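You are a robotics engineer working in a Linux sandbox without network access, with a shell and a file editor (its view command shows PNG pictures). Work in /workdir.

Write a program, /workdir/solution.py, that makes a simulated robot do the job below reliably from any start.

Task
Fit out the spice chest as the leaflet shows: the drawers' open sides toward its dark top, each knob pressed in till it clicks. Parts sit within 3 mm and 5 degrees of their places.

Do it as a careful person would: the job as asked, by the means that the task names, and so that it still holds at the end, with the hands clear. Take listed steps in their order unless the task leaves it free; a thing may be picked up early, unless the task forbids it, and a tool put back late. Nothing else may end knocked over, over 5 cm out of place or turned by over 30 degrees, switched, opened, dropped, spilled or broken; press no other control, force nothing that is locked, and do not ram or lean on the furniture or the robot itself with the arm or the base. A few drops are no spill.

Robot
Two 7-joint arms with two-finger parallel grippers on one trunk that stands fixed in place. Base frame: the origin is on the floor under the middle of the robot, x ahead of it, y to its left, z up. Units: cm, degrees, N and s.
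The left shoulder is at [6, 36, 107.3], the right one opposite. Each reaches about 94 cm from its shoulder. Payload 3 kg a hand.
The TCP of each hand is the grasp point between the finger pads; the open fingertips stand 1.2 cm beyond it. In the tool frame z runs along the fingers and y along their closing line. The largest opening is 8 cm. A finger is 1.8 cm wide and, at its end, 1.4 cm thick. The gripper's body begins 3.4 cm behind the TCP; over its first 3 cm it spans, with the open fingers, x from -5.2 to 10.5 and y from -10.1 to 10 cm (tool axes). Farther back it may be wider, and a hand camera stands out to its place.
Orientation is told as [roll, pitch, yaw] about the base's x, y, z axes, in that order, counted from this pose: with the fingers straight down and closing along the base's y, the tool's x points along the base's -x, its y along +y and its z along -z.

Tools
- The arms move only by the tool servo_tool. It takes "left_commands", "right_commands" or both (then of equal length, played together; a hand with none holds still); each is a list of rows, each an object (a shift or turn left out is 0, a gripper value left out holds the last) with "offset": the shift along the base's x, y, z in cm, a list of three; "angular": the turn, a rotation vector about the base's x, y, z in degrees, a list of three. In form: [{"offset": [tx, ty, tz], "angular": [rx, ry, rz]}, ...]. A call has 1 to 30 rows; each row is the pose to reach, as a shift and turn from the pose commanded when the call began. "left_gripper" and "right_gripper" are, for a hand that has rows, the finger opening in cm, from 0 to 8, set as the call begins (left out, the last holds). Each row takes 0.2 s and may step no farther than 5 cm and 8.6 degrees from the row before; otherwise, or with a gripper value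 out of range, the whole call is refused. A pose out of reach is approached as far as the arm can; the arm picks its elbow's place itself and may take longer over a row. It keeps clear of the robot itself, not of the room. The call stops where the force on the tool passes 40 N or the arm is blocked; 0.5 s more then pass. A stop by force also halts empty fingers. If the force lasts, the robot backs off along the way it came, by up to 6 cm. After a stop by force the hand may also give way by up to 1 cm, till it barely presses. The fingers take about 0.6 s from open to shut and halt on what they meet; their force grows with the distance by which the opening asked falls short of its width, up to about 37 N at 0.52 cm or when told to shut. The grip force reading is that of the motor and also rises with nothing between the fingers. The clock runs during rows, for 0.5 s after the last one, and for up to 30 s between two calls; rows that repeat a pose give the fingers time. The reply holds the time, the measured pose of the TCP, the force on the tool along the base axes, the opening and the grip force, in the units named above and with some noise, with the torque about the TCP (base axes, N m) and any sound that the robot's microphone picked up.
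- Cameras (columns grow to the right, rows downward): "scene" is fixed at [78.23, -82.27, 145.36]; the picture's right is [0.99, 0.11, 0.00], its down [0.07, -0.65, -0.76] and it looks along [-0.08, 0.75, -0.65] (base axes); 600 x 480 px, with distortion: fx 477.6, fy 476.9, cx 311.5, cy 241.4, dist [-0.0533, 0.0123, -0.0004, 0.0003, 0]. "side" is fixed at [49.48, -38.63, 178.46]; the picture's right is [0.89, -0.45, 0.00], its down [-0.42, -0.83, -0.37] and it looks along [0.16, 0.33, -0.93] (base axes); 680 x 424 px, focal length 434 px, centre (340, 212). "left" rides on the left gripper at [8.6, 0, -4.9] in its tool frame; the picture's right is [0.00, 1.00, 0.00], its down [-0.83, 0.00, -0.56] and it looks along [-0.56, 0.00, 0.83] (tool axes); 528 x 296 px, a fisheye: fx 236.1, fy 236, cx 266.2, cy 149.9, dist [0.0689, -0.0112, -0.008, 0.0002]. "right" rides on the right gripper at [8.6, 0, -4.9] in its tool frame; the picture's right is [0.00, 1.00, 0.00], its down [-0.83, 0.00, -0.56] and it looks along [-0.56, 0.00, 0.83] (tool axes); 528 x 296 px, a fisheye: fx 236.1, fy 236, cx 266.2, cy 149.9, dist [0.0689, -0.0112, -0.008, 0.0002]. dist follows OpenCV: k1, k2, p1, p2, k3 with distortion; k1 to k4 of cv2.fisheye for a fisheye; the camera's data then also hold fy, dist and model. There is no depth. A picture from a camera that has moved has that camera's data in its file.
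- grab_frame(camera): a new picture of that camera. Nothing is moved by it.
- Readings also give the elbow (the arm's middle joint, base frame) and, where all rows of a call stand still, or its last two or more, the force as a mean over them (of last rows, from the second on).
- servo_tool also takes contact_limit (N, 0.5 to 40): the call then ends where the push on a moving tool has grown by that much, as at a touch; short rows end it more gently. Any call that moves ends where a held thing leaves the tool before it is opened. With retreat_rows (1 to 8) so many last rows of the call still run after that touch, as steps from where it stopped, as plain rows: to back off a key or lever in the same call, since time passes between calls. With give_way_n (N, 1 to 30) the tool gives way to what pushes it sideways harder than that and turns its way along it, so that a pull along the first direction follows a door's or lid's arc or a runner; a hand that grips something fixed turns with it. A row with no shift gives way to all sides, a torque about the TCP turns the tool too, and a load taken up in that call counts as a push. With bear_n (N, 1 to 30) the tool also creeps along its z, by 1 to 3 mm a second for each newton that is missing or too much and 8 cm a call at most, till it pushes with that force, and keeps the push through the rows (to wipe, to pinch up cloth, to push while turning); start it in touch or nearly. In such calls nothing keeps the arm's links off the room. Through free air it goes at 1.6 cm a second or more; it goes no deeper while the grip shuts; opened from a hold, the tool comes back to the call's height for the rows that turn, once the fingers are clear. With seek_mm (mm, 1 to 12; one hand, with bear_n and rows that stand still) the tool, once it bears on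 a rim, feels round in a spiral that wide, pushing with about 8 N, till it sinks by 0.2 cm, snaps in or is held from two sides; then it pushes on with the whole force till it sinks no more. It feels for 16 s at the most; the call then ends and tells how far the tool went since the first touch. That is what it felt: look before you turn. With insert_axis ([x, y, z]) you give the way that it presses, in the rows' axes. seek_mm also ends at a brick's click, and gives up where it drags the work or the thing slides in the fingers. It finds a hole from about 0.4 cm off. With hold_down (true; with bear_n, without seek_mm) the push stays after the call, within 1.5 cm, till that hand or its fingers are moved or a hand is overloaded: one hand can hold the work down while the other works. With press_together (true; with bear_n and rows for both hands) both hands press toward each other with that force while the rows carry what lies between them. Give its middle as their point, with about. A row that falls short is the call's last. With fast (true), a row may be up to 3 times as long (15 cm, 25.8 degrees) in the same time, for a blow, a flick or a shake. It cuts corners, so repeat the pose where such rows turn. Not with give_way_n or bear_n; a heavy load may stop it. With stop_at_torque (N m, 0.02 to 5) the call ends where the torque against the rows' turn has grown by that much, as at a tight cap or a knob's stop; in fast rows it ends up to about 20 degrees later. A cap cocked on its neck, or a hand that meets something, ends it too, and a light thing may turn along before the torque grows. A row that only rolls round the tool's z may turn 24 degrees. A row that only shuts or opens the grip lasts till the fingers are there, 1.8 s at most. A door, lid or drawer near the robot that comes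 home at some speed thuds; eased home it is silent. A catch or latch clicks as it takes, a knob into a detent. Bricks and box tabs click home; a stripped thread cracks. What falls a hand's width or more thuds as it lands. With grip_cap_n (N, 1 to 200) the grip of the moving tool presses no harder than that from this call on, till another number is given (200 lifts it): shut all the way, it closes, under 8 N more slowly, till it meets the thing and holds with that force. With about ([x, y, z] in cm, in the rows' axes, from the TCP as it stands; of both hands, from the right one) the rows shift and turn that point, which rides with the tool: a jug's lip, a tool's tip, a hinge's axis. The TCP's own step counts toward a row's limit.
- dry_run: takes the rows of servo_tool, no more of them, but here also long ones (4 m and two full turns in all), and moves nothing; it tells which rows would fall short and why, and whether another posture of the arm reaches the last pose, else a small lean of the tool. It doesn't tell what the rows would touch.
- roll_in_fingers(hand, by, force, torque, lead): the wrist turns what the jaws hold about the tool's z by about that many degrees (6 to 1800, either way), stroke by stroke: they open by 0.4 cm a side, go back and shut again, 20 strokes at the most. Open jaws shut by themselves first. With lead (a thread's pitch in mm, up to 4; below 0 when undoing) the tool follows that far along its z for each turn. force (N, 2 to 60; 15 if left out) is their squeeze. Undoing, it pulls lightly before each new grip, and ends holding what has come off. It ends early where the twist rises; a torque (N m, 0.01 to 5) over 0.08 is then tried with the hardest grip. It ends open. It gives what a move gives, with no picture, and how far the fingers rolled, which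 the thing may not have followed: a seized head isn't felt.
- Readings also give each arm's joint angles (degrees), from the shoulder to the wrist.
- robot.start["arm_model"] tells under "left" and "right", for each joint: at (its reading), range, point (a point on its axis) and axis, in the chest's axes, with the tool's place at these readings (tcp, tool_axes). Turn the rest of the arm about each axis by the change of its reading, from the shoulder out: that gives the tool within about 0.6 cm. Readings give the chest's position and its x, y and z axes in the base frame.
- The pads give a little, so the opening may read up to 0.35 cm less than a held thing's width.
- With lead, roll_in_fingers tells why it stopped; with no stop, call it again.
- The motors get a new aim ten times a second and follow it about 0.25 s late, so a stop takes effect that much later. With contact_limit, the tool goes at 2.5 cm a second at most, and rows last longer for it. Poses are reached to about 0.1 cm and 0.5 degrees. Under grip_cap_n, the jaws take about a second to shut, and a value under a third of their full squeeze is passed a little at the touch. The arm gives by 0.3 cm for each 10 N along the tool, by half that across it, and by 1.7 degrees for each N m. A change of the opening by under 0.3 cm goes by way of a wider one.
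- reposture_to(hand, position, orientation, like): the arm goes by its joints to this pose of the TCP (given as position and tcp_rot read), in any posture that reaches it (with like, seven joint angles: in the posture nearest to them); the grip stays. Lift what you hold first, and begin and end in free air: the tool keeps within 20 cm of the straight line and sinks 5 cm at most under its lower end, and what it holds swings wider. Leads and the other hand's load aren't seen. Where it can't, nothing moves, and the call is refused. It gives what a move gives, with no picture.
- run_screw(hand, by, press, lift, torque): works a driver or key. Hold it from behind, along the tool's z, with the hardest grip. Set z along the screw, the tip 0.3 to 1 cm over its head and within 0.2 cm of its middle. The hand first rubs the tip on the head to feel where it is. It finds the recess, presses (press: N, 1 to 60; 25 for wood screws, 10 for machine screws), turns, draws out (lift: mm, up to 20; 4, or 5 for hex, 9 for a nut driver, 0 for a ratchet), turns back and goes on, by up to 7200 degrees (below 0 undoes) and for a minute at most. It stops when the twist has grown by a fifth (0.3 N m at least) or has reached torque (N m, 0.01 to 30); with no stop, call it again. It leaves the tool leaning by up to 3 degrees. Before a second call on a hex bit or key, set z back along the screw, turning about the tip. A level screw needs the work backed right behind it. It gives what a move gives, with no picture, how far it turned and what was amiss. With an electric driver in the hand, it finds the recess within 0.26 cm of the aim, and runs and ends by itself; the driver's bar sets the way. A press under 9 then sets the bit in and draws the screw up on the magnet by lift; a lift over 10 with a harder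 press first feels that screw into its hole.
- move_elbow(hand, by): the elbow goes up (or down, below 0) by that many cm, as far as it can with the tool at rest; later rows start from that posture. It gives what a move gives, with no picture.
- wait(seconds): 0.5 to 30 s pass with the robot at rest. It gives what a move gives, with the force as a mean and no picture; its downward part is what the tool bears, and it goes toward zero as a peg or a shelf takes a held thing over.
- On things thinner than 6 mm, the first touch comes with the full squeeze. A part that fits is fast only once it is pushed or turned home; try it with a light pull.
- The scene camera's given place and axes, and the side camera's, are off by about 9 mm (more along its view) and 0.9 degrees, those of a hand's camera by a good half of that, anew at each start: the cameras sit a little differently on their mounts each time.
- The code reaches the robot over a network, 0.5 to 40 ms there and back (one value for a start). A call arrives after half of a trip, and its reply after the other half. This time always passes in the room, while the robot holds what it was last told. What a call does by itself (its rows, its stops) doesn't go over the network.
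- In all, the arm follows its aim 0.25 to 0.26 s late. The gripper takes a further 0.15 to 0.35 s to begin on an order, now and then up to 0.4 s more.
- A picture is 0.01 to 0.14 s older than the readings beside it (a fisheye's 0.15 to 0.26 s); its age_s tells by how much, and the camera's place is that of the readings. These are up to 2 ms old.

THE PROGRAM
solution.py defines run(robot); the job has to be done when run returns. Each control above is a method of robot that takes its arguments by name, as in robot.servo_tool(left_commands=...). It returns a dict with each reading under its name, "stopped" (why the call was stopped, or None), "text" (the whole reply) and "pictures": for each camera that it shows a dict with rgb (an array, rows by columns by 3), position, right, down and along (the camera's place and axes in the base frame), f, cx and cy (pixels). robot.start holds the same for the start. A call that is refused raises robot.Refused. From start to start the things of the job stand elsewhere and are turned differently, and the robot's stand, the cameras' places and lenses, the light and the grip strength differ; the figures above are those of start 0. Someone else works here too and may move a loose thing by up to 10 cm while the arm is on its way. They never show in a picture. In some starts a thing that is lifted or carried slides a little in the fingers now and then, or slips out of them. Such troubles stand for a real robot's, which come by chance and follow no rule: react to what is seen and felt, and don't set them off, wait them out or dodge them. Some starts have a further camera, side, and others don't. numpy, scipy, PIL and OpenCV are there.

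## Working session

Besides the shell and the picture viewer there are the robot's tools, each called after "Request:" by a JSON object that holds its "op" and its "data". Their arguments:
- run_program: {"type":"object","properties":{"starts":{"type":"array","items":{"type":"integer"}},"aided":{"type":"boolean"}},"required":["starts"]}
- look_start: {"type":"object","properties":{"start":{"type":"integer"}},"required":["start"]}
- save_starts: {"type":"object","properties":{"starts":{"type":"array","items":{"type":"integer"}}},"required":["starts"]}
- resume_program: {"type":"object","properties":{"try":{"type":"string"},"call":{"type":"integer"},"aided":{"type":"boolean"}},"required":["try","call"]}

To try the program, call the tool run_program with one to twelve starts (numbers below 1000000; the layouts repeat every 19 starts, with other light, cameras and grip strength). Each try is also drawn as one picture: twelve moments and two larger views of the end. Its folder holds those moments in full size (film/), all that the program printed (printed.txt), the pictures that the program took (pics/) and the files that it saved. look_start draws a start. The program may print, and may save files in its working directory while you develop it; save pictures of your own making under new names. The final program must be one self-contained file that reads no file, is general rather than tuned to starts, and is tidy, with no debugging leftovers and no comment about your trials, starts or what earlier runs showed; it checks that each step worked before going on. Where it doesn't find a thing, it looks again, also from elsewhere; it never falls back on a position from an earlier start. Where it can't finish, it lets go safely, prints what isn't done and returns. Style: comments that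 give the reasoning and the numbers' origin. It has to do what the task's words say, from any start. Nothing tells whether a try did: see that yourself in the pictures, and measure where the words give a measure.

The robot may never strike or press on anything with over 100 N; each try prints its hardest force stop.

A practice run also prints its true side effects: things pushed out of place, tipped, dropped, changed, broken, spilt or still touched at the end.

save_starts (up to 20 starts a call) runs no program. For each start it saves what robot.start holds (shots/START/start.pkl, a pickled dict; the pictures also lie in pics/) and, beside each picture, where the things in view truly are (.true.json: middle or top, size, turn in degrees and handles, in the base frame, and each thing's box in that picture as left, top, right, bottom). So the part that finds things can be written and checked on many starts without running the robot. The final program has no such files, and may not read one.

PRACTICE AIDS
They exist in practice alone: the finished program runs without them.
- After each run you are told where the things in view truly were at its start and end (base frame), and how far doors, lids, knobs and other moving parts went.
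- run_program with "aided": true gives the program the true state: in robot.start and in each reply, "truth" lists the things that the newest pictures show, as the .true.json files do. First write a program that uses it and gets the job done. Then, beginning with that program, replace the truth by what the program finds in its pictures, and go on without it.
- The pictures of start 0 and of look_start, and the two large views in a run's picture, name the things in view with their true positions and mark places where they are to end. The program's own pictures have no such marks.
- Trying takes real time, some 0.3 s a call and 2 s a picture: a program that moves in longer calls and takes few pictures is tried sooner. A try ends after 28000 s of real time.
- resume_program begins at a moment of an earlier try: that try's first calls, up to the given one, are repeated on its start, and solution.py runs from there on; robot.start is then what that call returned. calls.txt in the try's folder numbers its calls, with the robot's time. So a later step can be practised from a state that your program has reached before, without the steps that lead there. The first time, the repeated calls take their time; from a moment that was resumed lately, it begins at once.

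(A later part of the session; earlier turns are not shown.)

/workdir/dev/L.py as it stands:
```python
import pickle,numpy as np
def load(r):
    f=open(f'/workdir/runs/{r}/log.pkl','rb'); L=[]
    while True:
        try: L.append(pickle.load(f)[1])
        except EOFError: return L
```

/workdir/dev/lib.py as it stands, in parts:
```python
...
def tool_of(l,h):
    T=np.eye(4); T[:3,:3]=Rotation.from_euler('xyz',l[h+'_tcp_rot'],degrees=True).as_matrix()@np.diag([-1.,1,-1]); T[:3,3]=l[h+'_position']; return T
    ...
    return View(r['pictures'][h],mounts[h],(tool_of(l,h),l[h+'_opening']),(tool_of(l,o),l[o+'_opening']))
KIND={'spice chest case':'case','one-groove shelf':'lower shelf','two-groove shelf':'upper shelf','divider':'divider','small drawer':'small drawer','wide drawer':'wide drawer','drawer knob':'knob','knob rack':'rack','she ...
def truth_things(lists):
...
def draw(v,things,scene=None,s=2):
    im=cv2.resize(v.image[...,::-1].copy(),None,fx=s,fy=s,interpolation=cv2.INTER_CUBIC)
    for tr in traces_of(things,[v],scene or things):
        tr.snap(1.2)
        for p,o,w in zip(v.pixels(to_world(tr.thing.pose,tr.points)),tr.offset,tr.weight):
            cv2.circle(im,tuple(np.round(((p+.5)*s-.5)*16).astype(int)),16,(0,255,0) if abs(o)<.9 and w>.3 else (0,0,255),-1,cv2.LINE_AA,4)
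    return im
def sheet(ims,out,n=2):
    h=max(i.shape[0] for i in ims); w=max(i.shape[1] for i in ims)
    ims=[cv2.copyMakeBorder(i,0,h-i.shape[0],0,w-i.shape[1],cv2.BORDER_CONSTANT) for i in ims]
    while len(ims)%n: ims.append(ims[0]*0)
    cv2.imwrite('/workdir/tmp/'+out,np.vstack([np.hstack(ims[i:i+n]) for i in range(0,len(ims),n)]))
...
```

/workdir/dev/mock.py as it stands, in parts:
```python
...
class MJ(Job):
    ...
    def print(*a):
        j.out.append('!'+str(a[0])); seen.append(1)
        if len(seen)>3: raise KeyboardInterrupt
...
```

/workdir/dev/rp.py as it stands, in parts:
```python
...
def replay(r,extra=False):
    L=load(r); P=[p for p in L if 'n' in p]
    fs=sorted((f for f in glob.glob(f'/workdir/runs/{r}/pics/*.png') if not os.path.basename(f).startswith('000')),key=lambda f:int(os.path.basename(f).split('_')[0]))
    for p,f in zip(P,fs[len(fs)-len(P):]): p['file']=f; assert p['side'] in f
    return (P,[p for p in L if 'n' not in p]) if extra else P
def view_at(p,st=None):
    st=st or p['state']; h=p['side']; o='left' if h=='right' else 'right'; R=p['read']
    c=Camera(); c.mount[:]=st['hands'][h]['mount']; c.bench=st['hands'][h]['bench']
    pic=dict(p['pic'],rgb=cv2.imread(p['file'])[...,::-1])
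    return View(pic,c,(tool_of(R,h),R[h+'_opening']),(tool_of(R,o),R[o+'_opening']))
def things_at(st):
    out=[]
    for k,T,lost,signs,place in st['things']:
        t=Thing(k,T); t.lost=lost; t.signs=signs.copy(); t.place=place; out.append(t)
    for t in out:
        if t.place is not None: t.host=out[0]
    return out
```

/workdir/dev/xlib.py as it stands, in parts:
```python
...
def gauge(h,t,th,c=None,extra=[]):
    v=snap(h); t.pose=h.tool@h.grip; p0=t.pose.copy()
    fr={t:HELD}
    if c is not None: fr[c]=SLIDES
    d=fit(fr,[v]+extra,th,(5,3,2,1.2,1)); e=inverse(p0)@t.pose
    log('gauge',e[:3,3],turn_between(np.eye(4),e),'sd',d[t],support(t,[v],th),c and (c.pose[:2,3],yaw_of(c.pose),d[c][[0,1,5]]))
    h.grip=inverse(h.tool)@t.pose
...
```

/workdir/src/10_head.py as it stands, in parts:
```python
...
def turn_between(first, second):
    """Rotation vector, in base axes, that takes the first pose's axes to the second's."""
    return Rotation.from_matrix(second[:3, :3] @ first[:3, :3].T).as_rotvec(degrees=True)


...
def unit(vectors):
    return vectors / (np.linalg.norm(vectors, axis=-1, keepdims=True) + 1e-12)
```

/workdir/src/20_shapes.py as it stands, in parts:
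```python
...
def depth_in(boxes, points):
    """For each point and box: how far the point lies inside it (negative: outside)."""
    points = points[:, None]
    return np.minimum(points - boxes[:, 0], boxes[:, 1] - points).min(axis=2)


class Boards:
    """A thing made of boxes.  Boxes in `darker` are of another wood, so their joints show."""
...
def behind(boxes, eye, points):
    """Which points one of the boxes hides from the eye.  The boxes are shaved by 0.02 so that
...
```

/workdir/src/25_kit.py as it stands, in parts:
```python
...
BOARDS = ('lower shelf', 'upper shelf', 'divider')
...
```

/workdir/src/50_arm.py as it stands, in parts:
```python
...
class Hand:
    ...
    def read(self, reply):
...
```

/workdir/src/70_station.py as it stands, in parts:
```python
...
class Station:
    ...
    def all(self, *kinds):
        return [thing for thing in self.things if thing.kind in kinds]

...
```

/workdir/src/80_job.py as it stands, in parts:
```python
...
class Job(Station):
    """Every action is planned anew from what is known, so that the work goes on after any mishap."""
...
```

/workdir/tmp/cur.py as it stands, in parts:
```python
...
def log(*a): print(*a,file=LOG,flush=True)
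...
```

```bash
cd /workdir; cat src/30_vision.py; cat dev/show.py
```

```text
# ---------------------------------------------------------------------------------------------
# Measuring: a shape's edges are laid over the hand cameras' pictures and drawn onto the edges
# found there.
# ---------------------------------------------------------------------------------------------
MOUNT_ERROR = np.array([0.5, 0.5, 1.0, 0.6, 0.6, 0.6])  # as stated for the hand cameras: most along the view
SHAKE = np.array([0.02, 0.02, 0.02, 0.03, 0.03, 0.03])  # of one picture against its readings
PIXEL_NOISE = 1.0  # neighbouring points of an edge err together, so each counts for little


class Camera:
    """What is learnt about a hand camera: how far it sits from its stated place, and the colour
    that the bench has in its pictures."""

    def __init__(self):
        self.mount, self.bench = np.zeros(6), np.zeros(3, np.float32)


class View:
    """One picture of a hand camera.  `own` and `other` are both hands' tool poses and openings."""

    def __init__(self, picture, camera, own, other):
        self.image = cv2.GaussianBlur(np.ascontiguousarray(picture['rgb']), (0, 0), 0.5)
        self.stated = np.eye(4)
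        axes = np.array([picture['right'], picture['down'], picture['along']]).T
        self.stated[:3, :3] = Rotation.from_matrix(axes).as_matrix()
        self.stated[:3, 3] = picture['position']
        self.focal = np.array([picture['f'], picture['fy']])
        self.centre = np.array([picture['cx'], picture['cy']])
        self.lens = np.r_[np.array(picture['dist'])[::-1], 1.0]
        self.camera, self.shake, self.slack = camera, np.zeros(6), SHAKE
        margin = [[-0.3, 0, -0.3], [0.3, 0, 0.3]]
        self.tool, self.fingers = own[0], hand_boxes(own[1])[FINGERS] + margin
        self.other_tool, self.other_hand = other[0], hand_boxes(other[1]) + margin
        self.update()

    def update(self):
        error = self.camera.mount + self.shake
        self.pose = self.stated @ pose(error[:3], error[3:])
        self.eye = self.pose[:3, 3]

    def pixels_of_local(self, points):
        off_axis = np.hypot(points[..., 0], points[..., 1]) + 1e-9
        angle = np.minimum(np.arctan2(off_axis, points[..., 2]), 1.5)
        scale = angle * np.polyval(self.lens, angle ** 2) / off_axis
        return points[..., :2] * scale[..., None] * self.focal + self.centre

    def pixels(self, points):
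        return self.pixels_of_local(to_local(self.pose, points))

    def covers(self, points, pixels):
        """Which points lie in the picture's round field and are not hidden by a hand."""
        height, width = self.image.shape[:2]
        inside = ((pixels > 4) & (pixels < [width - 5, height - 5])).all(axis=1)
        inside &= np.linalg.norm(pixels - self.centre, axis=1) < 0.49 * width
        low = np.flatnonzero(inside & (pixels[:, 1] > 0.6 * height))
        inside[low] = ~behind(self.fingers, to_local(self.tool, self.eye), to_local(self.tool, points[low]))
        toward = self.other_tool[:3, 3] - self.eye
        if toward @ toward < 45 ** 2:
            near = np.flatnonzero(inside & (unit(points - self.eye) @ unit(toward) > 0.75))
            inside[near] = ~behind(self.other_hand, to_local(self.other_tool, self.eye),
                                   to_local(self.other_tool, points[near]))
        return inside

    def hidden(self, points, things):
        """Which points one of the things hides."""
        result = np.zeros(len(points), bool)
        rays = unit(points - self.eye)
        for thing in things:
            toward = thing.middle - self.eye
            near = np.flatnonzero(toward @ toward - (rays @ toward) ** 2 < thing.radius ** 2)
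            if len(near):
                result[near] |= behind(thing.shape.boxes, to_local(thing.pose, self.eye),
                                       to_local(thing.pose, points[near]))
        return result

    def colours(self, pixels):
        return cv2.remap(self.image, pixels.astype(np.float32), None, cv2.INTER_LINEAR).astype(np.float32)

    def tints(self, pixels):
        """Log colours against the bench's, which takes out exposure and colour cast."""
        return np.log(self.colours(pixels) + 4) - self.camera.bench


class Trace:
    """The edge points of one thing that one view should show."""

    def __init__(self, view, thing, scene):
        self.view, self.thing = view, thing
        points, tangents = thing.shape.edges(to_local(thing.pose, view.eye))
        world = to_world(thing.pose, points)
        pixels = view.pixels(world)
        shows = view.covers(world, pixels)
        shows[shows] = ~view.hidden(world[shows], [other for other in scene if other is not thing])
        points, pixels = points[shows], pixels[shows]
        along = (view.pixels(to_world(thing.pose, points + 0.01 * tangents[shows])) - pixels) / 0.01
        normals = unit(along)[:, ::-1] * [1, -1]
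        # Two parallel edges under 2.5 pixels apart blur into one, which lies at neither.
        clear = np.ones(len(points), bool)
        if len(points):
            first, second = cKDTree(pixels).query_pairs(5, output_type='ndarray').T
            gap = np.abs(((pixels[first] - pixels[second]) * normals[first]).sum(axis=1))
            merged = (np.abs((normals[first] * normals[second]).sum(axis=1)) > 0.95) & (gap > 0.9) & (gap < 2.5)
            clear[first[merged]] = clear[second[merged]] = False
        self.points, self.normals = points[clear], normals[clear]
        self.target = self.weight = None

    def linearise(self, frame):
        """The points' pixels, and how they move across their edges with the camera, and with the
        thing as it moves along and about the axes of `frame`."""
        view, world = self.view, to_world(self.thing.pose, self.points)
        local = to_local(view.pose, world)
        pixels = view.pixels_of_local(local)
        slope = np.stack([((view.pixels_of_local(local + step) - pixels) * self.normals).sum(axis=1) / 1e-3
                          for step in np.eye(3) * 1e-3], axis=1)
        own = slope @ view.pose[:3, :3].T @ frame[:3, :3]
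        by_thing = np.hstack([own, np.radians(np.cross(to_local(frame, world), own))])
        by_camera = -np.hstack([slope, np.radians(np.cross(local, slope))])
        return pixels, by_thing, by_camera

    def contrast(self, pixels, reach):
        """Relative contrast across each edge, every half pixel from -reach to reach."""
        steps = np.arange(-reach - 0.5, reach + 0.6, 0.5)
        line = pixels[:, None] + steps[:, None] * self.normals[:, None]
        along = self.normals[:, None, ::-1] * [1, -1]
        colours = sum(self.view.colours(line + k * along) for k in (-1, 0, 1)) / 3
        change = colours[:, 2:] - colours[:, :-2]
        # A change of hue counts double: shadows and grain change only the brightness.
        shade = unit(colours[:, 1:-1] + 5)
        bright = (change * shade).sum(axis=2)
        hue = np.maximum((change ** 2).sum(axis=2) - bright ** 2, 0)
        return steps[1:-1], np.sqrt(bright ** 2 + 4 * hue) / (colours[:, 1:-1].mean(axis=2) + 25)

    def snap(self, spread):
        """Pick, for each point, the best edge of the picture within about `spread` pixels."""
        pixels = self.view.pixels(to_world(self.thing.pose, self.points))
        steps, contrast = self.contrast(pixels, np.ceil(2 * spread + 1))
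        middle = contrast[:, 1:-1]
        peak = (middle >= contrast[:, :-2]) & (middle > contrast[:, 2:])
        merit = peak * np.minimum(middle, 0.35) * np.exp(-0.5 * (steps[1:-1] / spread) ** 2)
        rows, best = np.arange(len(pixels)), merit.argmax(axis=1)
        before, at, after = (contrast[rows, best + k] for k in range(3))
        found = merit.max(axis=1) > 0
        self.offset = found * (steps[best + 1] + 0.25 * (before - after) / np.minimum(before - 2 * at + after, -1e-6))
        self.weight = found * np.clip((at - 0.05) / 0.15, 0, 1)  # grain and noise stay under 0.05
        self.target = (pixels * self.normals).sum(axis=1) + self.offset


def traces_of(things, views, scene):
    traces = [Trace(view, thing, scene) for thing in things for view in views]
    return [trace for trace in traces if len(trace.points) >= 6]


class Freedom:
    """How far a fit may move a thing: standard errors along and about the axes of a frame."""

    def __init__(self, thing, frame, spread):
        self.thing, self.spread = thing, np.maximum(spread, 1e-3)
        self.anchor, self.local = frame.copy(), inverse(thing.pose) @ frame

    @property
    def frame(self):
        return self.thing.pose @ self.local

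    def moved(self):
        change = inverse(self.anchor) @ self.frame
        return np.r_[change[:3, 3], turn_between(np.eye(4), change)]

    def move(self, step):
        self.thing.pose = rigid(self.frame @ pose(step[:3], step[3:]) @ inverse(self.local))


def sliding(thing, shift=3.0, turn=20.0):
    return Freedom(thing, pose(thing.middle), [shift, shift, 0, 0, 0, turn])


def tumbling(thing, shift=1.0, turn=10.0):
    return Freedom(thing, pose(thing.middle), [shift] * 3 + [turn] * 3)


def adjust(traces, freedoms, tolerance, calibrate):
    """Robust least squares on the snapped traces.  With `calibrate`, the cameras' mounts are
    fitted as well."""
    views = list({trace.view for trace in traces})
    cameras = list({view.camera for view in views}) if calibrate else []
    freedom_of = {freedom.thing: freedom for freedom in freedoms}
    columns = {item: 6 * k + np.arange(6) for k, item in enumerate(list(freedom_of) + views + cameras)}
    sigma = np.concatenate([freedom.spread for freedom in freedoms] + [view.slack for view in views]
                           + [MOUNT_ERROR] * len(cameras))
    for _ in range(3):
        state = np.concatenate([freedom.moved() for freedom in freedoms] + [view.shake for view in views]
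                               + [camera.mount for camera in cameras])
        normal, pull = np.diag(sigma ** -2.0), -state / sigma ** 2
        for trace in traces:
            pixels, by_thing, by_camera = trace.linearise(freedom_of[trace.thing].frame)
            miss = trace.target - (pixels * trace.normals).sum(axis=1)
            weight = trace.weight / (1 + (miss / tolerance) ** 2) / PIXEL_NOISE ** 2
            index, slopes = [columns[trace.thing], columns[trace.view]], [by_thing, by_camera]
            if calibrate:
                index, slopes = index + [columns[trace.view.camera]], slopes + [by_camera]
            index, slopes = np.concatenate(index), np.hstack(slopes)
            normal[np.ix_(index, index)] += slopes.T @ (slopes * weight[:, None])
            pull[index] += slopes.T @ (miss * weight)
        step = np.linalg.solve(normal, pull)
        for freedom in freedoms:
            freedom.move(step[columns[freedom.thing]])
        for camera in cameras:
            camera.mount += step[columns[camera]]
        for view in views:
            view.shake += step[columns[view]]
            view.update()


def fit(freedoms, views, scene, spreads=(3, 2, 1.2, 1.0), calibrate=False):
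    """Draw things onto the edges found within ever fewer pixels."""
    for spread in spreads:
        traces = traces_of([freedom.thing for freedom in freedoms], views, scene)
        for trace in traces:
            trace.snap(spread)
        if traces:
            adjust(traces, freedoms, 0.4 * spread, calibrate)


def support(thing, views, scene):
    """The share of the thing's expected edge points that the views show, and their number."""
    traces = traces_of([thing], views, scene)
    for trace in traces:
        trace.snap(1.2)
    count = sum(len(trace.points) for trace in traces)
    found = sum((trace.weight * (np.abs(trace.offset) < 0.9)).sum() for trace in traces)
    return found / max(count, 1), count


def align(freedom, views, scene, spans, steps=6):
    """Try shifts and turns of up to `spans`, and keep the one that puts most edge points on
    contrast.  Unlike fit(), this is not caught by a neighbouring edge."""
    axes = np.flatnonzero(spans)
    spans = np.array(spans)[axes]
    trials = np.array(list(itertools.product(np.linspace(-1, 1, 2 * steps + 1), repeat=len(axes))), np.float32)
    nearness = 1 - 0.06 * np.linalg.norm(trials, axis=1)  # of two equal matches, take the nearer
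    trials, score = trials * spans.astype(np.float32), np.full(len(trials), 1e-3)
    for trace in traces_of([freedom.thing], views, scene):
        keep = slice(None, None, 1 + len(trace.points) // 150)
        trace.points, trace.normals = trace.points[keep], trace.normals[keep]
        pixels, by_thing, _ = trace.linearise(freedom.frame)
        slopes = by_thing[:, axes].astype(np.float32)
        offsets, contrast = trace.contrast(pixels, int(min(40, (np.abs(slopes) @ spans).max() + 2)))
        grid = np.median(np.abs(slopes * spans / steps).max(axis=1))  # pixels from one trial to the next
        contrast = ndimage.gaussian_filter1d(np.clip(contrast - 0.04, 0, 0.3), max(1.0, 0.8 * grid), axis=1)
        index = np.clip(np.rint(2 * (slopes @ trials.T - offsets[0])).astype(np.int32), 0, len(offsets) - 1)
        score += np.take_along_axis(contrast, index, axis=1).sum(axis=0)
    step = np.zeros(6)
    step[axes] = trials[(score * nearness).argmax()]
    freedom.move(step)


# show.py run pic[,pic..] [x y z half]: pictures with the believed things drawn in
exec(open('/workdir/dev/rp.py').read())
P={p['i']:p for p in replay(sys.argv[1])}; ims=[]
def crop(v,c,size=400,half=13):
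    z=unit(c-v.eye); x=unit(np.cross(z,UP+[1e-3,0,0])); y=np.cross(z,x); g=np.linspace(-half,half,size)
    return v.colours(v.pixels(c+g[None,:,None]*x+g[:,None,None]*y)).astype(np.uint8)[...,::-1].copy()
for i in map(int,sys.argv[2].split(',')):
    v=view_at(P[i]); th=[t for t in things_at(P[i]['state']) if not t.lost]
    ims.append(crop(v,np.array(sys.argv[3:6],float),half=float(sys.argv[6])) if len(sys.argv)>3 else draw(v,th))
sheet(ims,'a.png',min(len(ims),3 if len(sys.argv)>3 else 2))
```

```bash
cd /workdir; cat dev/rp.py; grep -n -B6 "<< gauge left True = 0.73 hold \[-0.08" runs/037_start136/log.txt | grep pic; ls runs/037_start136 runs/037_start136/pics | head -20; for r in runs/0[23]*; do [ -d $r/pics ] && echo -n "$(basename $r):$(ls $r/pics | wc -l) "; done
```

```text
exec(open('/workdir/dev/lib.py').read()); exec(open('/workdir/dev/L.py').read())
def replay(r,extra=False):
    L=load(r); P=[p for p in L if 'n' in p]
    fs=sorted((f for f in glob.glob(f'/workdir/runs/{r}/pics/*.png') if not os.path.basename(f).startswith('000')),key=lambda f:int(os.path.basename(f).split('_')[0]))
    for p,f in zip(P,fs[len(fs)-len(P):]): p['file']=f; assert p['side'] in f
    return (P,[p for p in L if 'n' not in p]) if extra else P
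def view_at(p,st=None):
    st=st or p['state']; h=p['side']; o='left' if h=='right' else 'right'; R=p['read']
    c=Camera(); c.mount[:]=st['hands'][h]['mount']; c.bench=st['hands'][h]['bench']
    pic=dict(p['pic'],rgb=cv2.imread(p['file'])[...,::-1])
    return View(pic,c,(tool_of(R,h),R[h+'_opening']),(tool_of(R,o),R[o+'_opening']))
def things_at(st):
    out=[]
    for k,T,lost,signs,place in st['things']:
        t=Thing(k,T); t.lost=lost; t.signs=signs.copy(); t.place=place; out.append(t)
    for t in out:
        if t.place is not None: t.host=out[0]
    return out
runs/037_start136:
calls.txt
film
film.png
log.pkl
log.txt
pics
printed.txt
solution.py

runs/037_start136/pics:
000_left.json
000_left.png
000_right.json
000_right.png
000_scene.json
000_scene.png
000_side.json
000_side.png
006_left.json
037_start136:254 037_start155:236 038_start136:8 039_start136:6 
```

```bash
cd /workdir; grep -A8 "^#270 " runs/037_start136/log.txt | grep pic; cat dev/lib.py dev/L.py | head -60; cat > /tmp/a.py <<'EOF'
exec(open('/workdir/dev/rp.py').read())
P=replay('037_start136'); I={p['n']:k for k,p in enumerate(P)}
k=I[272]; st=P[k+2]['state']
print({h:st['hands'][h]['mount'] for h in st['hands']})
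ims=[]
for j in (k,k+1):
    v=view_at(P[j]); ims.append(draw(v,[t for t in things_at(P[j]['state']) if t.kind in('case','upper shelf','lower shelf')]))
for j in (k+2,k+3):
    v=view_at(P[j]); ims.append(draw(v,[t for t in things_at(P[j]['state']) if t.kind in('case','upper shelf','lower shelf')]))
sheet(ims,'a.png',2)
EOF
python3 /tmp/a.py
```

```text
#272 pic 48 left
#274 pic 49 right
import os
os.environ['OMP_NUM_THREADS']='1'; os.environ['OPENBLAS_NUM_THREADS']='1'
import glob,pickle,time,sys
for f in sorted(glob.glob('/workdir/src/*.py')): exec(compile(open(f).read(),f,'exec'))
np.set_printoptions(precision=3,suppress=True,linewidth=200)
RUNS=[f'004_start{i}' for i in (0,1,3,7,8,18)]+[f'005_start{i}' for i in (2,5,6,9,10,11,12,13,14,15,16,17)]
def tool_of(l,h):
    T=np.eye(4); T[:3,:3]=Rotation.from_euler('xyz',l[h+'_tcp_rot'],degrees=True).as_matrix()@np.diag([-1.,1,-1]); T[:3,3]=l[h+'_position']; return T
def mkview(l,r,mounts):
    h=list(r['pictures'])[0]
    o='left' if h=='right' else 'right'
    return View(r['pictures'][h],mounts[h],(tool_of(l,h),l[h+'_opening']),(tool_of(l,o),l[o+'_opening']))
KIND={'spice chest case':'case','one-groove shelf':'lower shelf','two-groove shelf':'upper shelf','divider':'divider','small drawer':'small drawer','wide drawer':'wide drawer','drawer knob':'knob','knob rack':'rack','shelf rest':'rest'}
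def truth_things(lists):
    th={}
    for L in lists:
        for t in L:
            if t['name'] in KIND: th[(t['name'],tuple(t['centre']))]=t
    out=[]
    for t in th.values():
        x=Thing(KIND[t['name']],level_pose(*t['centre'][:2],t['foot_top_z'][0],t['yaw'])); x.t=t; out.append(x)
    return out
def survey(run):
    L=pickle.load(open(f'/workdir/runs/{run}/log.pkl','rb'))
    mounts={'left':Camera(),'right':Camera()}
    E=L[1:17] if not run.startswith('002') else L
    return [mkview(l,r,mounts) for l,r in E],truth_things([r['truth'] for l,r in E]),mounts,L
def draw(v,things,scene=None,s=2):
    im=cv2.resize(v.image[...,::-1].copy(),None,fx=s,fy=s,interpolation=cv2.INTER_CUBIC)
    for tr in traces_of(things,[v],scene or things):
        tr.snap(1.2)
        for p,o,w in zip(v.pixels(to_world(tr.thing.pose,tr.points)),tr.offset,tr.weight):
            cv2.circle(im,tuple(np.round(((p+.5)*s-.5)*16).astype(int)),16,(0,255,0) if abs(o)<.9 and w>.3 else (0,0,255),-1,cv2.LINE_AA,4)
    return im
def sheet(ims,out,n=2):
    h=max(i.shape[0] for i in ims); w=max(i.shape[1] for i in ims)
    ims=[cv2.copyMakeBorder(i,0,h-i.shape[0],0,w-i.shape[1],cv2.BORDER_CONSTANT) for i in ims]
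    while len(ims)%n: ims.append(ims[0]*0)
    cv2.imwrite('/workdir/tmp/'+out,np.vstack([np.hstack(ims[i:i+n]) for i in range(0,len(ims),n)]))
def calibrated(run):
    views,th,m,L=survey(run); M=pickle.load(open('/workdir/dev/mounts.pkl','rb'))[run]
    for k in m: m[k].mount[:]=M[k][0]; m[k].bench=M[k][1]
    for v in views: v.update()
    return views,th,m,L
def ortho(v,frame,half,z,res=0.04):
    g=np.dstack(np.meshgrid(np.arange(-half[0],half[0],res),np.arange(half[1],-half[1],-res),[z]))
    return v.colours(v.pixels(to_world(frame,g))).astype(np.uint8)[...,::-1]
def scatter(x,y,c,title,W=420,H=330):
    im=np.full((H,W,3),255,np.uint8); X=30+(x-x.min())/np.ptp(x)*(W-40); Y=H-20-(y-y.min())/np.ptp(y)*(H-45)
    col=cv2.applyColorMap((255*(c-c.min())/np.ptp(c)).astype(np.uint8)[:,None],cv2.COLORMAP_JET)[:,0]
    for t in np.linspace(0,1,6):
        cv2.putText(im,f'{x.min()+t*np.ptp(x):.0f}',(int(20+t*(W-45)),H-4),0,.38,(0,0,0)); cv2.putText(im,f'{y.min()+t*np.ptp(y):.0f}',(0,int(H-18-t*(H-45))),0,.38,(0,0,0))
    for a,b,k in zip(X,Y,col): cv2.circle(im,(int(a),int(b)),2,tuple(map(int,k)),-1)
    cv2.putText(im,f'{title} [{c.min():.0f}..{c.max():.0f}]',(30,12),0,.42,(0,0,0)); return im
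import pickle,numpy as np
def load(r):
    f=open(f'/workdir/runs/{r}/log.pkl','rb'); L=[]
    while True:
        try: L.append(pickle.load(f)[1])
        except EOFError: return L
{'left': array([ 0.375,  0.291,  1.155,  0.021,  0.253, -0.434]), 'right': array([ 0.013, -0.651,  0.865, -0.219,  0.075, -0.804])}
```

View /workdir/tmp/a.png

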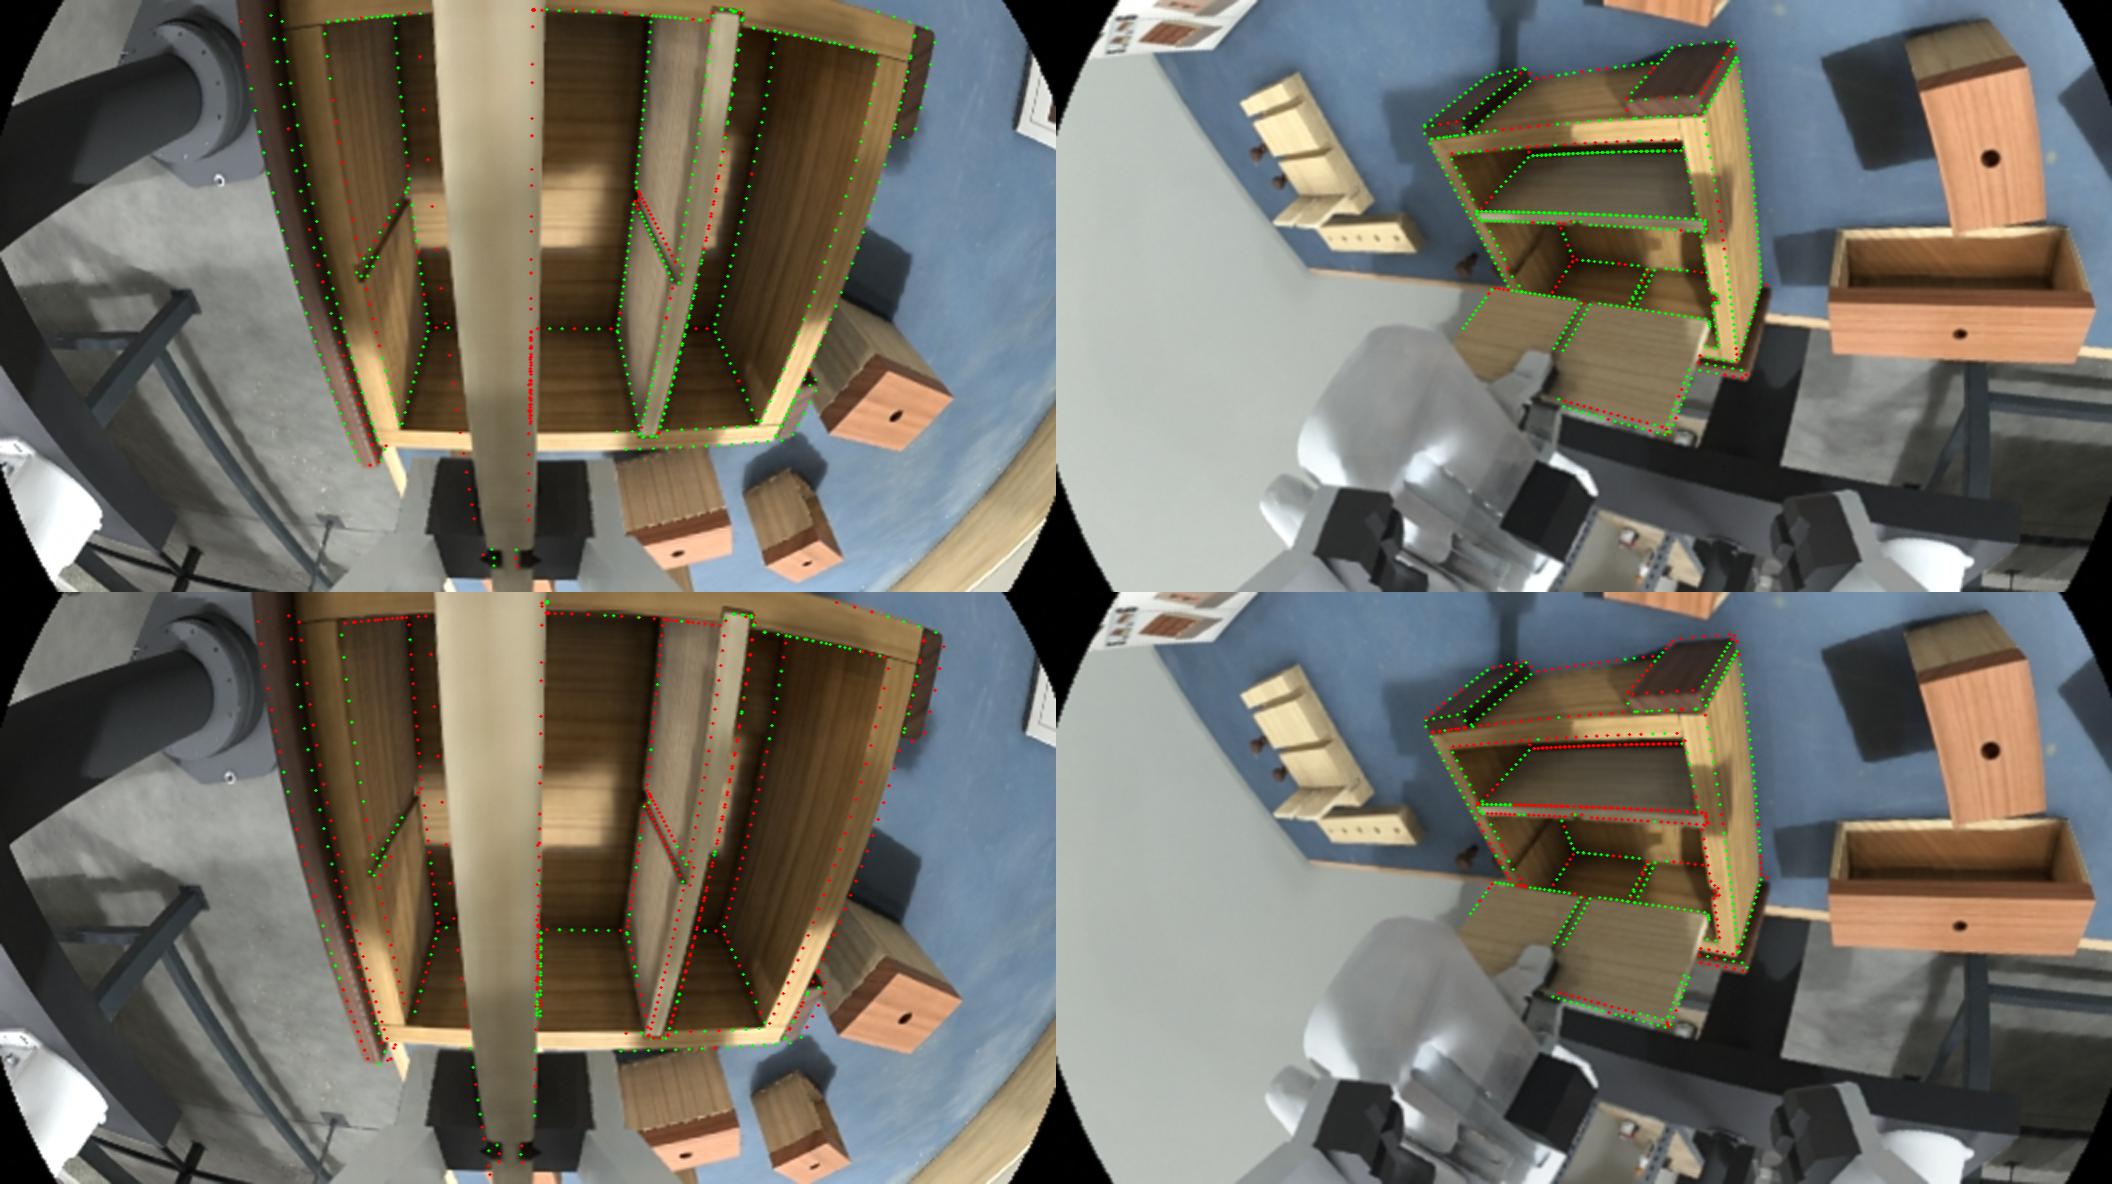

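```bash
cd /workdir; cat src/20_shapes.py; ls dev
```

```text
# ---------------------------------------------------------------------------------------------
# Shapes.  All sizes were measured on the kit in close-up pictures.  Each shape stands on z = 0
# with its middle on the z axis; +y is the side that has to face the chest's dark top.
# ---------------------------------------------------------------------------------------------
def box(x0, x1, y0, y1, z0, z1):
    return np.sort([[x0, y0, z0], [x1, y1, z1]], axis=0).astype(float)


def depth_in(boxes, points):
    """For each point and box: how far the point lies inside it (negative: outside)."""
    points = points[:, None]
    return np.minimum(points - boxes[:, 0], boxes[:, 1] - points).min(axis=2)


class Boards:
    """A thing made of boxes.  Boxes in `darker` are of another wood, so their joints show."""

    def __init__(self, boxes, darker=(), holes=(), spacing=0.4):
        self.boxes = np.array(list(boxes) + list(darker))
        self.low, self.high = self.boxes[:, 0].min(axis=0), self.boxes[:, 1].max(axis=0)
        wood = np.array([1] * len(boxes) + [2] * len(darker))
        points, tangents = [], []
        for corners, axis in itertools.product(self.boxes, range(3)):
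            across = [k for k in range(3) if k != axis]
            count = max(1, int((corners[1, axis] - corners[0, axis]) / spacing))
            for sides in itertools.product((0, 1), repeat=2):
                line = np.zeros((count, 3))
                line[:, axis] = np.linspace(*corners[:, axis], 2 * count + 1)[1::2]
                line[:, across] = corners[sides, across]
                # Probe the four quarters round the edge: it shows unless it is buried or lies
                # in a flat face of one wood.
                quarters = []
                for signs in itertools.product((-0.01, 0.01), repeat=2):
                    probe = line.copy()
                    probe[:, across] += signs
                    quarters.append(((depth_in(self.boxes, probe) > 0) * wood).max(axis=1))
                quarters = np.array(quarters)
                filled = (quarters > 0).sum(axis=0)
                shows = (filled % 2 == 1) | ((filled == 2) & (quarters.sum(axis=0) == 3))
                points += list(line[shows])
                tangents += [np.eye(3)[axis]] * shows.sum()
        for x, y, radius in holes:
            for angle in np.radians(np.arange(0, 360, 30)):
                points.append([x + radius * np.cos(angle), y + radius * np.sin(angle), self.high[2]])
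                tangents.append([-np.sin(angle), np.cos(angle), 0])
        self.points, self.tangents = np.array(points), np.array(tangents)
        spots = []
        for (corners, kind), axis, side in itertools.product(zip(self.boxes, wood), range(3), (0, 1)):
            lines = [np.linspace(low, high, 2 * int(1 + (high - low) / 2) + 1)[1::2] for low, high in corners.T]
            lines[axis] = [corners[side, axis] + (0.01 if side else -0.01)]
            spots += [[*spot, *np.eye(3)[axis] * (2 * side - 1), kind] for spot in itertools.product(*lines)]
        self.spots = np.array(spots)[depth_in(self.boxes, np.array(spots)[:, :3]).max(axis=1) < 0]

    def faces(self, eye):
        """Points on the faces that can be seen well from `eye`, and which of them are of the darker wood."""
        spots = self.spots[(unit(eye - self.spots[:, :3]) * self.spots[:, 3:6]).sum(axis=1) > 0.25]
        spots = spots[~behind(self.boxes, eye, spots[:, :3])]
        return spots[:, :3], spots[:, 6] == 2

    def edges(self, eye):
        """Points on the edges that can be seen from `eye`, and the edges' directions there."""
        shows = ~behind(self.boxes, eye, self.points)
        return self.points[shows], self.tangents[shows]


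class Turned:
    """A thing turned on a lathe, as convex pieces given by (height, radius) pairs."""

    def __init__(self, pieces):
        angles = np.radians(np.arange(0, 360, 10))
        self.pieces = [np.array([[r * np.cos(a), r * np.sin(a), z] for z, r in piece for a in angles])
                       for piece in pieces]
        self.points = np.vstack(self.pieces)
        self.low, self.high = self.points.min(axis=0), self.points.max(axis=0)
        self.boxes = np.array([[p.min(axis=0), p.max(axis=0)] for p in self.pieces]) * [0.9, 0.9, 1]

    def faces(self, eye):
        """Points that lie well within the outline from every side.  All of it is of dark wood."""
        points = np.array([[0, 0, 0.7], [0, 0, 1.2], [0, 0, 1.8], [0, 0, 2.6]]
                          + [[x, y, 2.3] for x in (-0.4, 0.4) for y in (-0.4, 0.4)])
        return points, np.ones(len(points), bool)

    def edges(self, eye):
        """Points on the outline as seen from `eye`, and the outline's directions there."""
        ahead = unit((self.low + self.high) / 2 - eye)
        sideways = unit(np.cross(ahead, np.eye(3)[np.argmin(np.abs(ahead))]))
        axes = np.array([sideways, np.cross(ahead, sideways)]).T
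        distance = np.linalg.norm(eye)

        def flat(points):
            return ((points - eye) @ axes / ((points - eye) @ ahead)[:, None] * distance).astype(np.float32)

        hulls = [piece[cv2.convexHull(flat(piece), returnPoints=False)[:, 0]] for piece in self.pieces]
        points, tangents = [], []
        for hull in hulls:
            ring = np.vstack([hull, hull[:1]])
            way = np.r_[0, np.cumsum(np.linalg.norm(np.diff(flat(ring), axis=0), axis=1))]
            stops = np.arange(0.05, way[-1], 0.16)
            on = np.array([np.interp(stops, way, ring[:, k]) for k in range(3)]).T
            along = unit(np.diff(ring, axis=0))[np.searchsorted(way, stops) - 1]
            others = [flat(other) for other in hulls if other is not hull]
            outer = [all(cv2.pointPolygonTest(other, tuple(map(float, p)), True) < -0.04 for other in others)
                     for p in flat(on)]
            points.append(on[outer])
            tangents.append(along[outer])
        return np.vstack(points), np.vstack(tangents)


def behind(boxes, eye, points):
    """Which points one of the boxes hides from the eye.  The boxes are shaved by 0.02 so that
    they do not hide their own edges."""
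    rays = points - eye
    rays = np.where(np.abs(rays) < 1e-9, 1e-9, rays)[:, None]
    first, second = (boxes[:, 0] + 0.02 - eye) / rays, (boxes[:, 1] - 0.02 - eye) / rays
    enter, leave = np.minimum(first, second).max(axis=2), np.maximum(first, second).min(axis=2)
    return ((enter < leave) & (enter < 1) & (leave > 0)).any(axis=1)


L.py
audit.py
base.py
cam0.py
col.py
dbg.py
dims.py
drops0.pkl
drops1.pkl
e2.py
e3.py
e4.py
ed.py
edges.pkl
ev.sh
faces.py
grab.py
inj.py
kn.sh
knobs.py
layouts.pkl
lg.sh
lib.py
m1.py
m1b.py
meas.py
mock.py
mock.sh
mock2.py
mock3.py
mock4.py
mounts.pkl
peek.py
plotl.py
raw.py
rawcrop.py
rp.py
show.py
t1.py
t10.py
t11.py
t12.py
t13.py
t14.py
t15.py
t16.py
t17.py
t18.py
t19.py
t2.py
t20.py
t21.py
t22.py
t23.py
t24.py
t25.py
t26.py
t27.py
t3.py
t30.py
t31.py
t32.py
t33.py
t4.py
t5.py
t6.py
t7.py
t8.py
t9.py
unused.py
v1.py
v2.py
wrap.py
x1.py
x2.py
x3.py
x4.py
x5.py
x6.py
x7.py
xlib.py
```

```bash
cd /workdir; cat > dev/regauge.py <<'EOF'
# regauge.py RUN [graze]: redo each first gauge of a board offline, several times over, as repeated attempts would
exec(open('/workdir/dev/rp.py').read())
import re
GR=float(sys.argv[2])
def edges(self, eye):
    shows = ~behind(self.boxes, eye, self.points)
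    if GR: shows &= depth_in(self.boxes, self.points + 0.2 * unit(eye - self.points)).max(axis=1) < -0.2*GR
    return self.points[shows], self.tangents[shows]
if GR>=0: Boards.edges=edges
P=replay(sys.argv[1]); byi={p['i']:p for p in P}
lines=open(f'/workdir/runs/{sys.argv[1]}/log.txt').read().split('\n'); pics=[]; first=False
class H: pass
for l in lines:
    if ' pic ' in l: pics.append(int(l.split()[2]))
    if l.startswith('>> insert'): first=True
    if l.startswith('<< gauge') and first and l.split()[3]=='True':
        first=False
        a,b=byi[pics[-2]],byi[pics[-1]]; st=a['state']; j=Job.__new__(Job); j.things=things_at(st); j.case=j.things[0]
        h=H(); h.other=H(); d=st['hands'][a['side']]; h.held=j.things[d['held']]; h.hold=d['hold']; h.tool=tool_of(a['read'],a['side'])
        h.look=lambda: view_at(a); h.other.look=lambda: view_at(b); h0=h.hold; t=h.held
        if len(sys.argv)>3 and t.kind not in BOARDS: continue
        hosts=[j.case]
        if t.kind=='knob': hosts.append(min(j.all('small drawer','wide drawer'),key=lambda x:np.linalg.norm((x.middle-t.middle)[:2])))
        out=[]
        for k in range(6):
            m=j.gauge(h,True,hosts)
            if k in(0,5): out.append(f'{m:.2f} foot {(h.hold-h0)[:3,3].round(2)} turn {turn_between(h0,h.hold).round(1)}')
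        print(t.kind[:7].ljust(7),a['side'][0],f"{d['mount'][0]:.2f}",' | '.join(out))
EOF
for g in 0 0.03; do for r in 037_start136 037_start155; do (echo $r $g; python3 dev/regauge.py $r $g) > /tmp/o_$r.txt & done; wait; cat /tmp/o_037*.txt | sed 's/  */ /g'; done
```

```text
037_start136 0
lower s l 0.38 0.81 foot [ 0.03 0.08 -0.03] turn [-0.1 -0.6 -0.1] | 0.81 foot [ 0.06 0.14 -0.02] turn [-0.4 -0.4 -0.1]
upper s l 0.38 0.73 foot [-0.13 0.22 -0.07] turn [-1. -0.7 -0.2] | 0.74 foot [-0.18 0.26 -0.15] turn [-1.2 -1.5 -0.1]
divider l 0.38 0.89 foot [0.11 0.07 0. ] turn [ 0.1 -0.4 -0. ] | 0.89 foot [0.11 0.08 0. ] turn [ 0.2 -0.5 -0.1]
divider l 0.38 0.75 foot [-0.2 0.01 -0. ] turn [ 0.3 0.2 -0.2] | 0.83 foot [-0.2 0.03 -0.04] turn [ 0.4 0.4 -0.8]
small d r 0.01 0.77 foot [-0.07 -0.03 0.01] turn [ 0.2 -0.4 -0.1] | 0.76 foot [-0.08 -0.04 0.01] turn [ 0.5 -0.5 -0.3]
small d r 0.01 0.89 foot [0.12 0.07 0.02] turn [-0.3 -0.3 -0.1] | 0.89 foot [0.12 0.1 0.02] turn [-0.6 -0.3 -0.4]
small d r 0.01 0.81 foot [-0.01 -0.01 0.01] turn [ 0.1 -0.1 0. ] | 0.83 foot [-0.03 -0.03 0.03] turn [ 0.5 -0.3 0.1]
small d r 0.01 0.83 foot [-0.02 0.01 0.02] turn [-0.1 0.4 -0.1] | 0.83 foot [-0.01 0.03 0.01] turn [-0.3 0.4 -0.3]
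wide dr r 0.01 0.83 foot [0.01 0.01 0.04] turn [-0.1 0.3 -0. ] | 0.83 foot [0.01 0.02 0.04] turn [-0.3 0.3 -0. ]
knob l 0.38 0.73 foot [ 0.12 0.04 -0.12] turn [-0.1 -1. 0. ] | 0.77 foot [ 0.14 0.06 -0.15] turn [-0.3 -1.7 0. ]
knob l 0.38 0.71 foot [ 0.12 0.03 -0.15] turn [-0. -0.8 0. ] | 0.70 foot [ 0.13 0.04 -0.16] turn [-0.2 -1.3 0. ]
knob l 0.38 0.71 foot [ 0.09 0.08 -0.11] turn [-0.1 -0.6 0. ] | 0.73 foot [ 0.15 0.13 -0.15] turn [-0.2 -1.4 -0. ]
knob l 0.38 0.84 foot [ 0.14 0.05 -0.09] turn [-0. 0.2 0. ] | 0.81 foot [ 0.15 0.07 -0.1 ] turn [-0. -0.3 0. ]
037_start155 0
lower s l 0.09 0.67 foot [ 0.09 0.09 -0.02] turn [0.1 0.2 0. ] | 0.65 foot [ 0.07 0.07 -0.03] turn [ 0.5 0. -0.1]
upper s l 0.09 0.75 foot [-0.01 0.03 0.02] turn [0.4 0.1 0.1] | 0.77 foot [-0. 0.03 0.02] turn [0.5 0.1 0. ]
divider l 0.09 0.74 foot [0.3 0.05 0.01] turn [ 0. -0.3 0. ] | 0.73 foot [0.31 0.05 0.02] turn [ 0.1 -0.9 0. ]
divider l 0.09 0.77 foot [ 0.02 0.04 -0. ] turn [ 0.2 -0.1 0.1] | 0.77 foot [ 0.03 0.01 -0.01] turn [ 0.5 -0.2 0.2]
small d r 0.03 0.71 foot [-0.04 -0. 0.06] turn [ 0. -0.3 -0. ] | 0.70 foot [-0.04 0.01 0.06] turn [-0. -0.3 -0.2]
small d r 0.03 0.71 foot [-0.07 0.02 0.02] turn [-0.1 0.2 -0. ] | 0.71 foot [-0.07 0.05 0.02] turn [-0.3 0.2 -0.2]
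small d r 0.03 0.70 foot [-0.15 -0.05 0.12] turn [0.1 0.1 0.3] | 0.72 foot [-0.15 -0.07 0.11] turn [0.2 0.2 0.7]
small d r 0.03 0.74 foot [0. 0.01 0.01] turn [0. 0.3 0.1] | 0.74 foot [0. 0.01 0.01] turn [0.1 0.3 0.2]
wide dr r 0.03 0.77 foot [-0.04 -0.01 0.06] turn [-0. 0.4 -0.1] | 0.77 foot [-0.04 -0.01 0.07] turn [-0.1 0.4 -0.1]
knob r 0.03 0.74 foot [ 0.09 0.09 -0.08] turn [-0.1 -0.8 0. ] | 0.72 foot [ 0.1 0.11 -0.1 ] turn [-0.1 -1.2 0. ]
knob l 0.09 0.80 foot [-0.09 0.06 -0.02] turn [-0. -1. 0.] | 0.77 foot [-0.09 0.07 -0.03] turn [-0.1 -1.6 0. ]
knob l 0.09 0.81 foot [ 0.02 0.07 -0.06] turn [-0. 1. -0.] | 0.82 foot [ 0.04 0.08 -0.07] turn [ 0.2 1.4 -0. ]
037_start136 0.03
lower s l 0.38 0.81 foot [ 0.03 0.08 -0.03] turn [-0.1 -0.6 -0.1] | 0.81 foot [ 0.06 0.14 -0.02] turn [-0.4 -0.4 -0.1]
upper s l 0.38 0.75 foot [-0.06 0.08 0. ] turn [ 0.1 -0.1 0.1] | 0.75 foot [-0.06 0.09 0. ] turn [ 0.2 -0.2 -0.1]
divider l 0.38 0.87 foot [0.12 0.06 0.01] turn [ 0.1 -0.4 0. ] | 0.89 foot [ 0.11 0.08 -0.01] turn [ 0.2 -0.5 -0.3]
divider l 0.38 0.81 foot [-0.21 0. -0. ] turn [ 0.3 0.1 -0.1] | 0.83 foot [-0.2 0. -0.04] turn [ 0.5 0.4 -0.3]
small d r 0.01 0.77 foot [-0.07 -0.03 0.01] turn [ 0.2 -0.4 -0.1] | 0.76 foot [-0.08 -0.04 0.01] turn [ 0.5 -0.5 -0.3]
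small d r 0.01 0.88 foot [0.12 0.07 0.02] turn [-0.3 -0.3 -0.1] | 0.89 foot [0.12 0.1 0.02] turn [-0.6 -0.3 -0.3]
small d r 0.01 0.81 foot [-0.01 -0.01 0.01] turn [ 0.1 -0.1 0. ] | 0.83 foot [-0.03 -0.03 0.03] turn [ 0.5 -0.3 0.1]
small d r 0.01 0.83 foot [-0.02 0. 0.02] turn [-0.1 0.4 -0.1] | 0.83 foot [-0.01 0.03 0.01] turn [-0.3 0.4 -0.3]
wide dr r 0.01 0.83 foot [0.01 0.01 0.04] turn [-0.1 0.3 -0. ] | 0.83 foot [0.01 0.02 0.04] turn [-0.3 0.3 -0. ]
knob l 0.38 0.73 foot [ 0.12 0.04 -0.12] turn [-0.1 -1. 0. ] | 0.77 foot [ 0.14 0.06 -0.14] turn [-0.4 -1.6 0. ]
knob l 0.38 0.71 foot [ 0.12 0.03 -0.15] turn [-0. -0.8 0. ] | 0.70 foot [ 0.13 0.04 -0.16] turn [-0.2 -1.3 0. ]
knob l 0.38 0.71 foot [ 0.09 0.08 -0.11] turn [-0.1 -0.6 0. ] | 0.73 foot [ 0.15 0.13 -0.15] turn [-0.2 -1.4 -0. ]
knob l 0.38 0.84 foot [ 0.14 0.05 -0.09] turn [-0. -0.1 0. ] | 0.81 foot [ 0.15 0.06 -0.1 ] turn [-0. -0.4 0. ]
037_start155 0.03
lower s l 0.09 0.66 foot [ 0.09 0.09 -0.02] turn [0.1 0.1 0. ] | 0.66 foot [ 0.07 0.07 -0.03] turn [ 0.5 0.1 -0.1]
upper s l 0.09 0.76 foot [-0.01 0.03 0.02] turn [0.4 0.1 0.1] | 0.77 foot [-0. 0.03 0.02] turn [0.5 0.1 0. ]
divider l 0.09 0.72 foot [0.29 0.05 0. ] turn [ 0. -0.3 0. ] | 0.72 foot [0.3 0.05 0.02] turn [ 0.1 -1. 0. ]
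divider l 0.09 0.77 foot [0.02 0.04 0. ] turn [ 0.2 -0.1 0.1] | 0.78 foot [ 0.02 0.02 -0.01] turn [ 0.5 -0.2 0.2]
small d r 0.03 0.71 foot [-0.04 -0. 0.06] turn [ 0. -0.3 -0. ] | 0.70 foot [-0.04 0.01 0.06] turn [-0. -0.3 -0.2]
small d r 0.03 0.70 foot [-0.07 0.02 0.02] turn [-0.1 0.2 -0. ] | 0.71 foot [-0.07 0.05 0.02] turn [-0.4 0.2 -0.2]
small d r 0.03 0.70 foot [-0.15 -0.05 0.12] turn [0.1 0.1 0.3] | 0.72 foot [-0.14 -0.07 0.11] turn [0.2 0.2 0.8]
small d r 0.03 0.73 foot [0. 0.01 0.01] turn [0. 0.3 0.1] | 0.74 foot [0. 0.01 0.01] turn [0.1 0.3 0.2]
wide dr r 0.03 0.77 foot [-0.04 -0.01 0.06] turn [-0. 0.4 -0.1] | 0.76 foot [-0.04 -0.01 0.06] turn [-0.1 0.3 -0.1]
knob r 0.03 0.74 foot [ 0.09 0.09 -0.08] turn [-0.1 -0.8 0. ] | 0.72 foot [ 0.1 0.11 -0.1 ] turn [-0.1 -1.2 0. ]
knob l 0.09 0.80 foot [-0.09 0.05 -0.02] turn [-0. -1. 0.] | 0.79 foot [-0.09 0.07 -0.02] turn [-0.1 -1.4 0. ]
knob l 0.09 0.82 foot [ 0.02 0.07 -0.07] turn [-0. 1. -0.] | 0.84 foot [ 0.04 0.08 -0.07] turn [ 0.2 1.4 -0. ]
```

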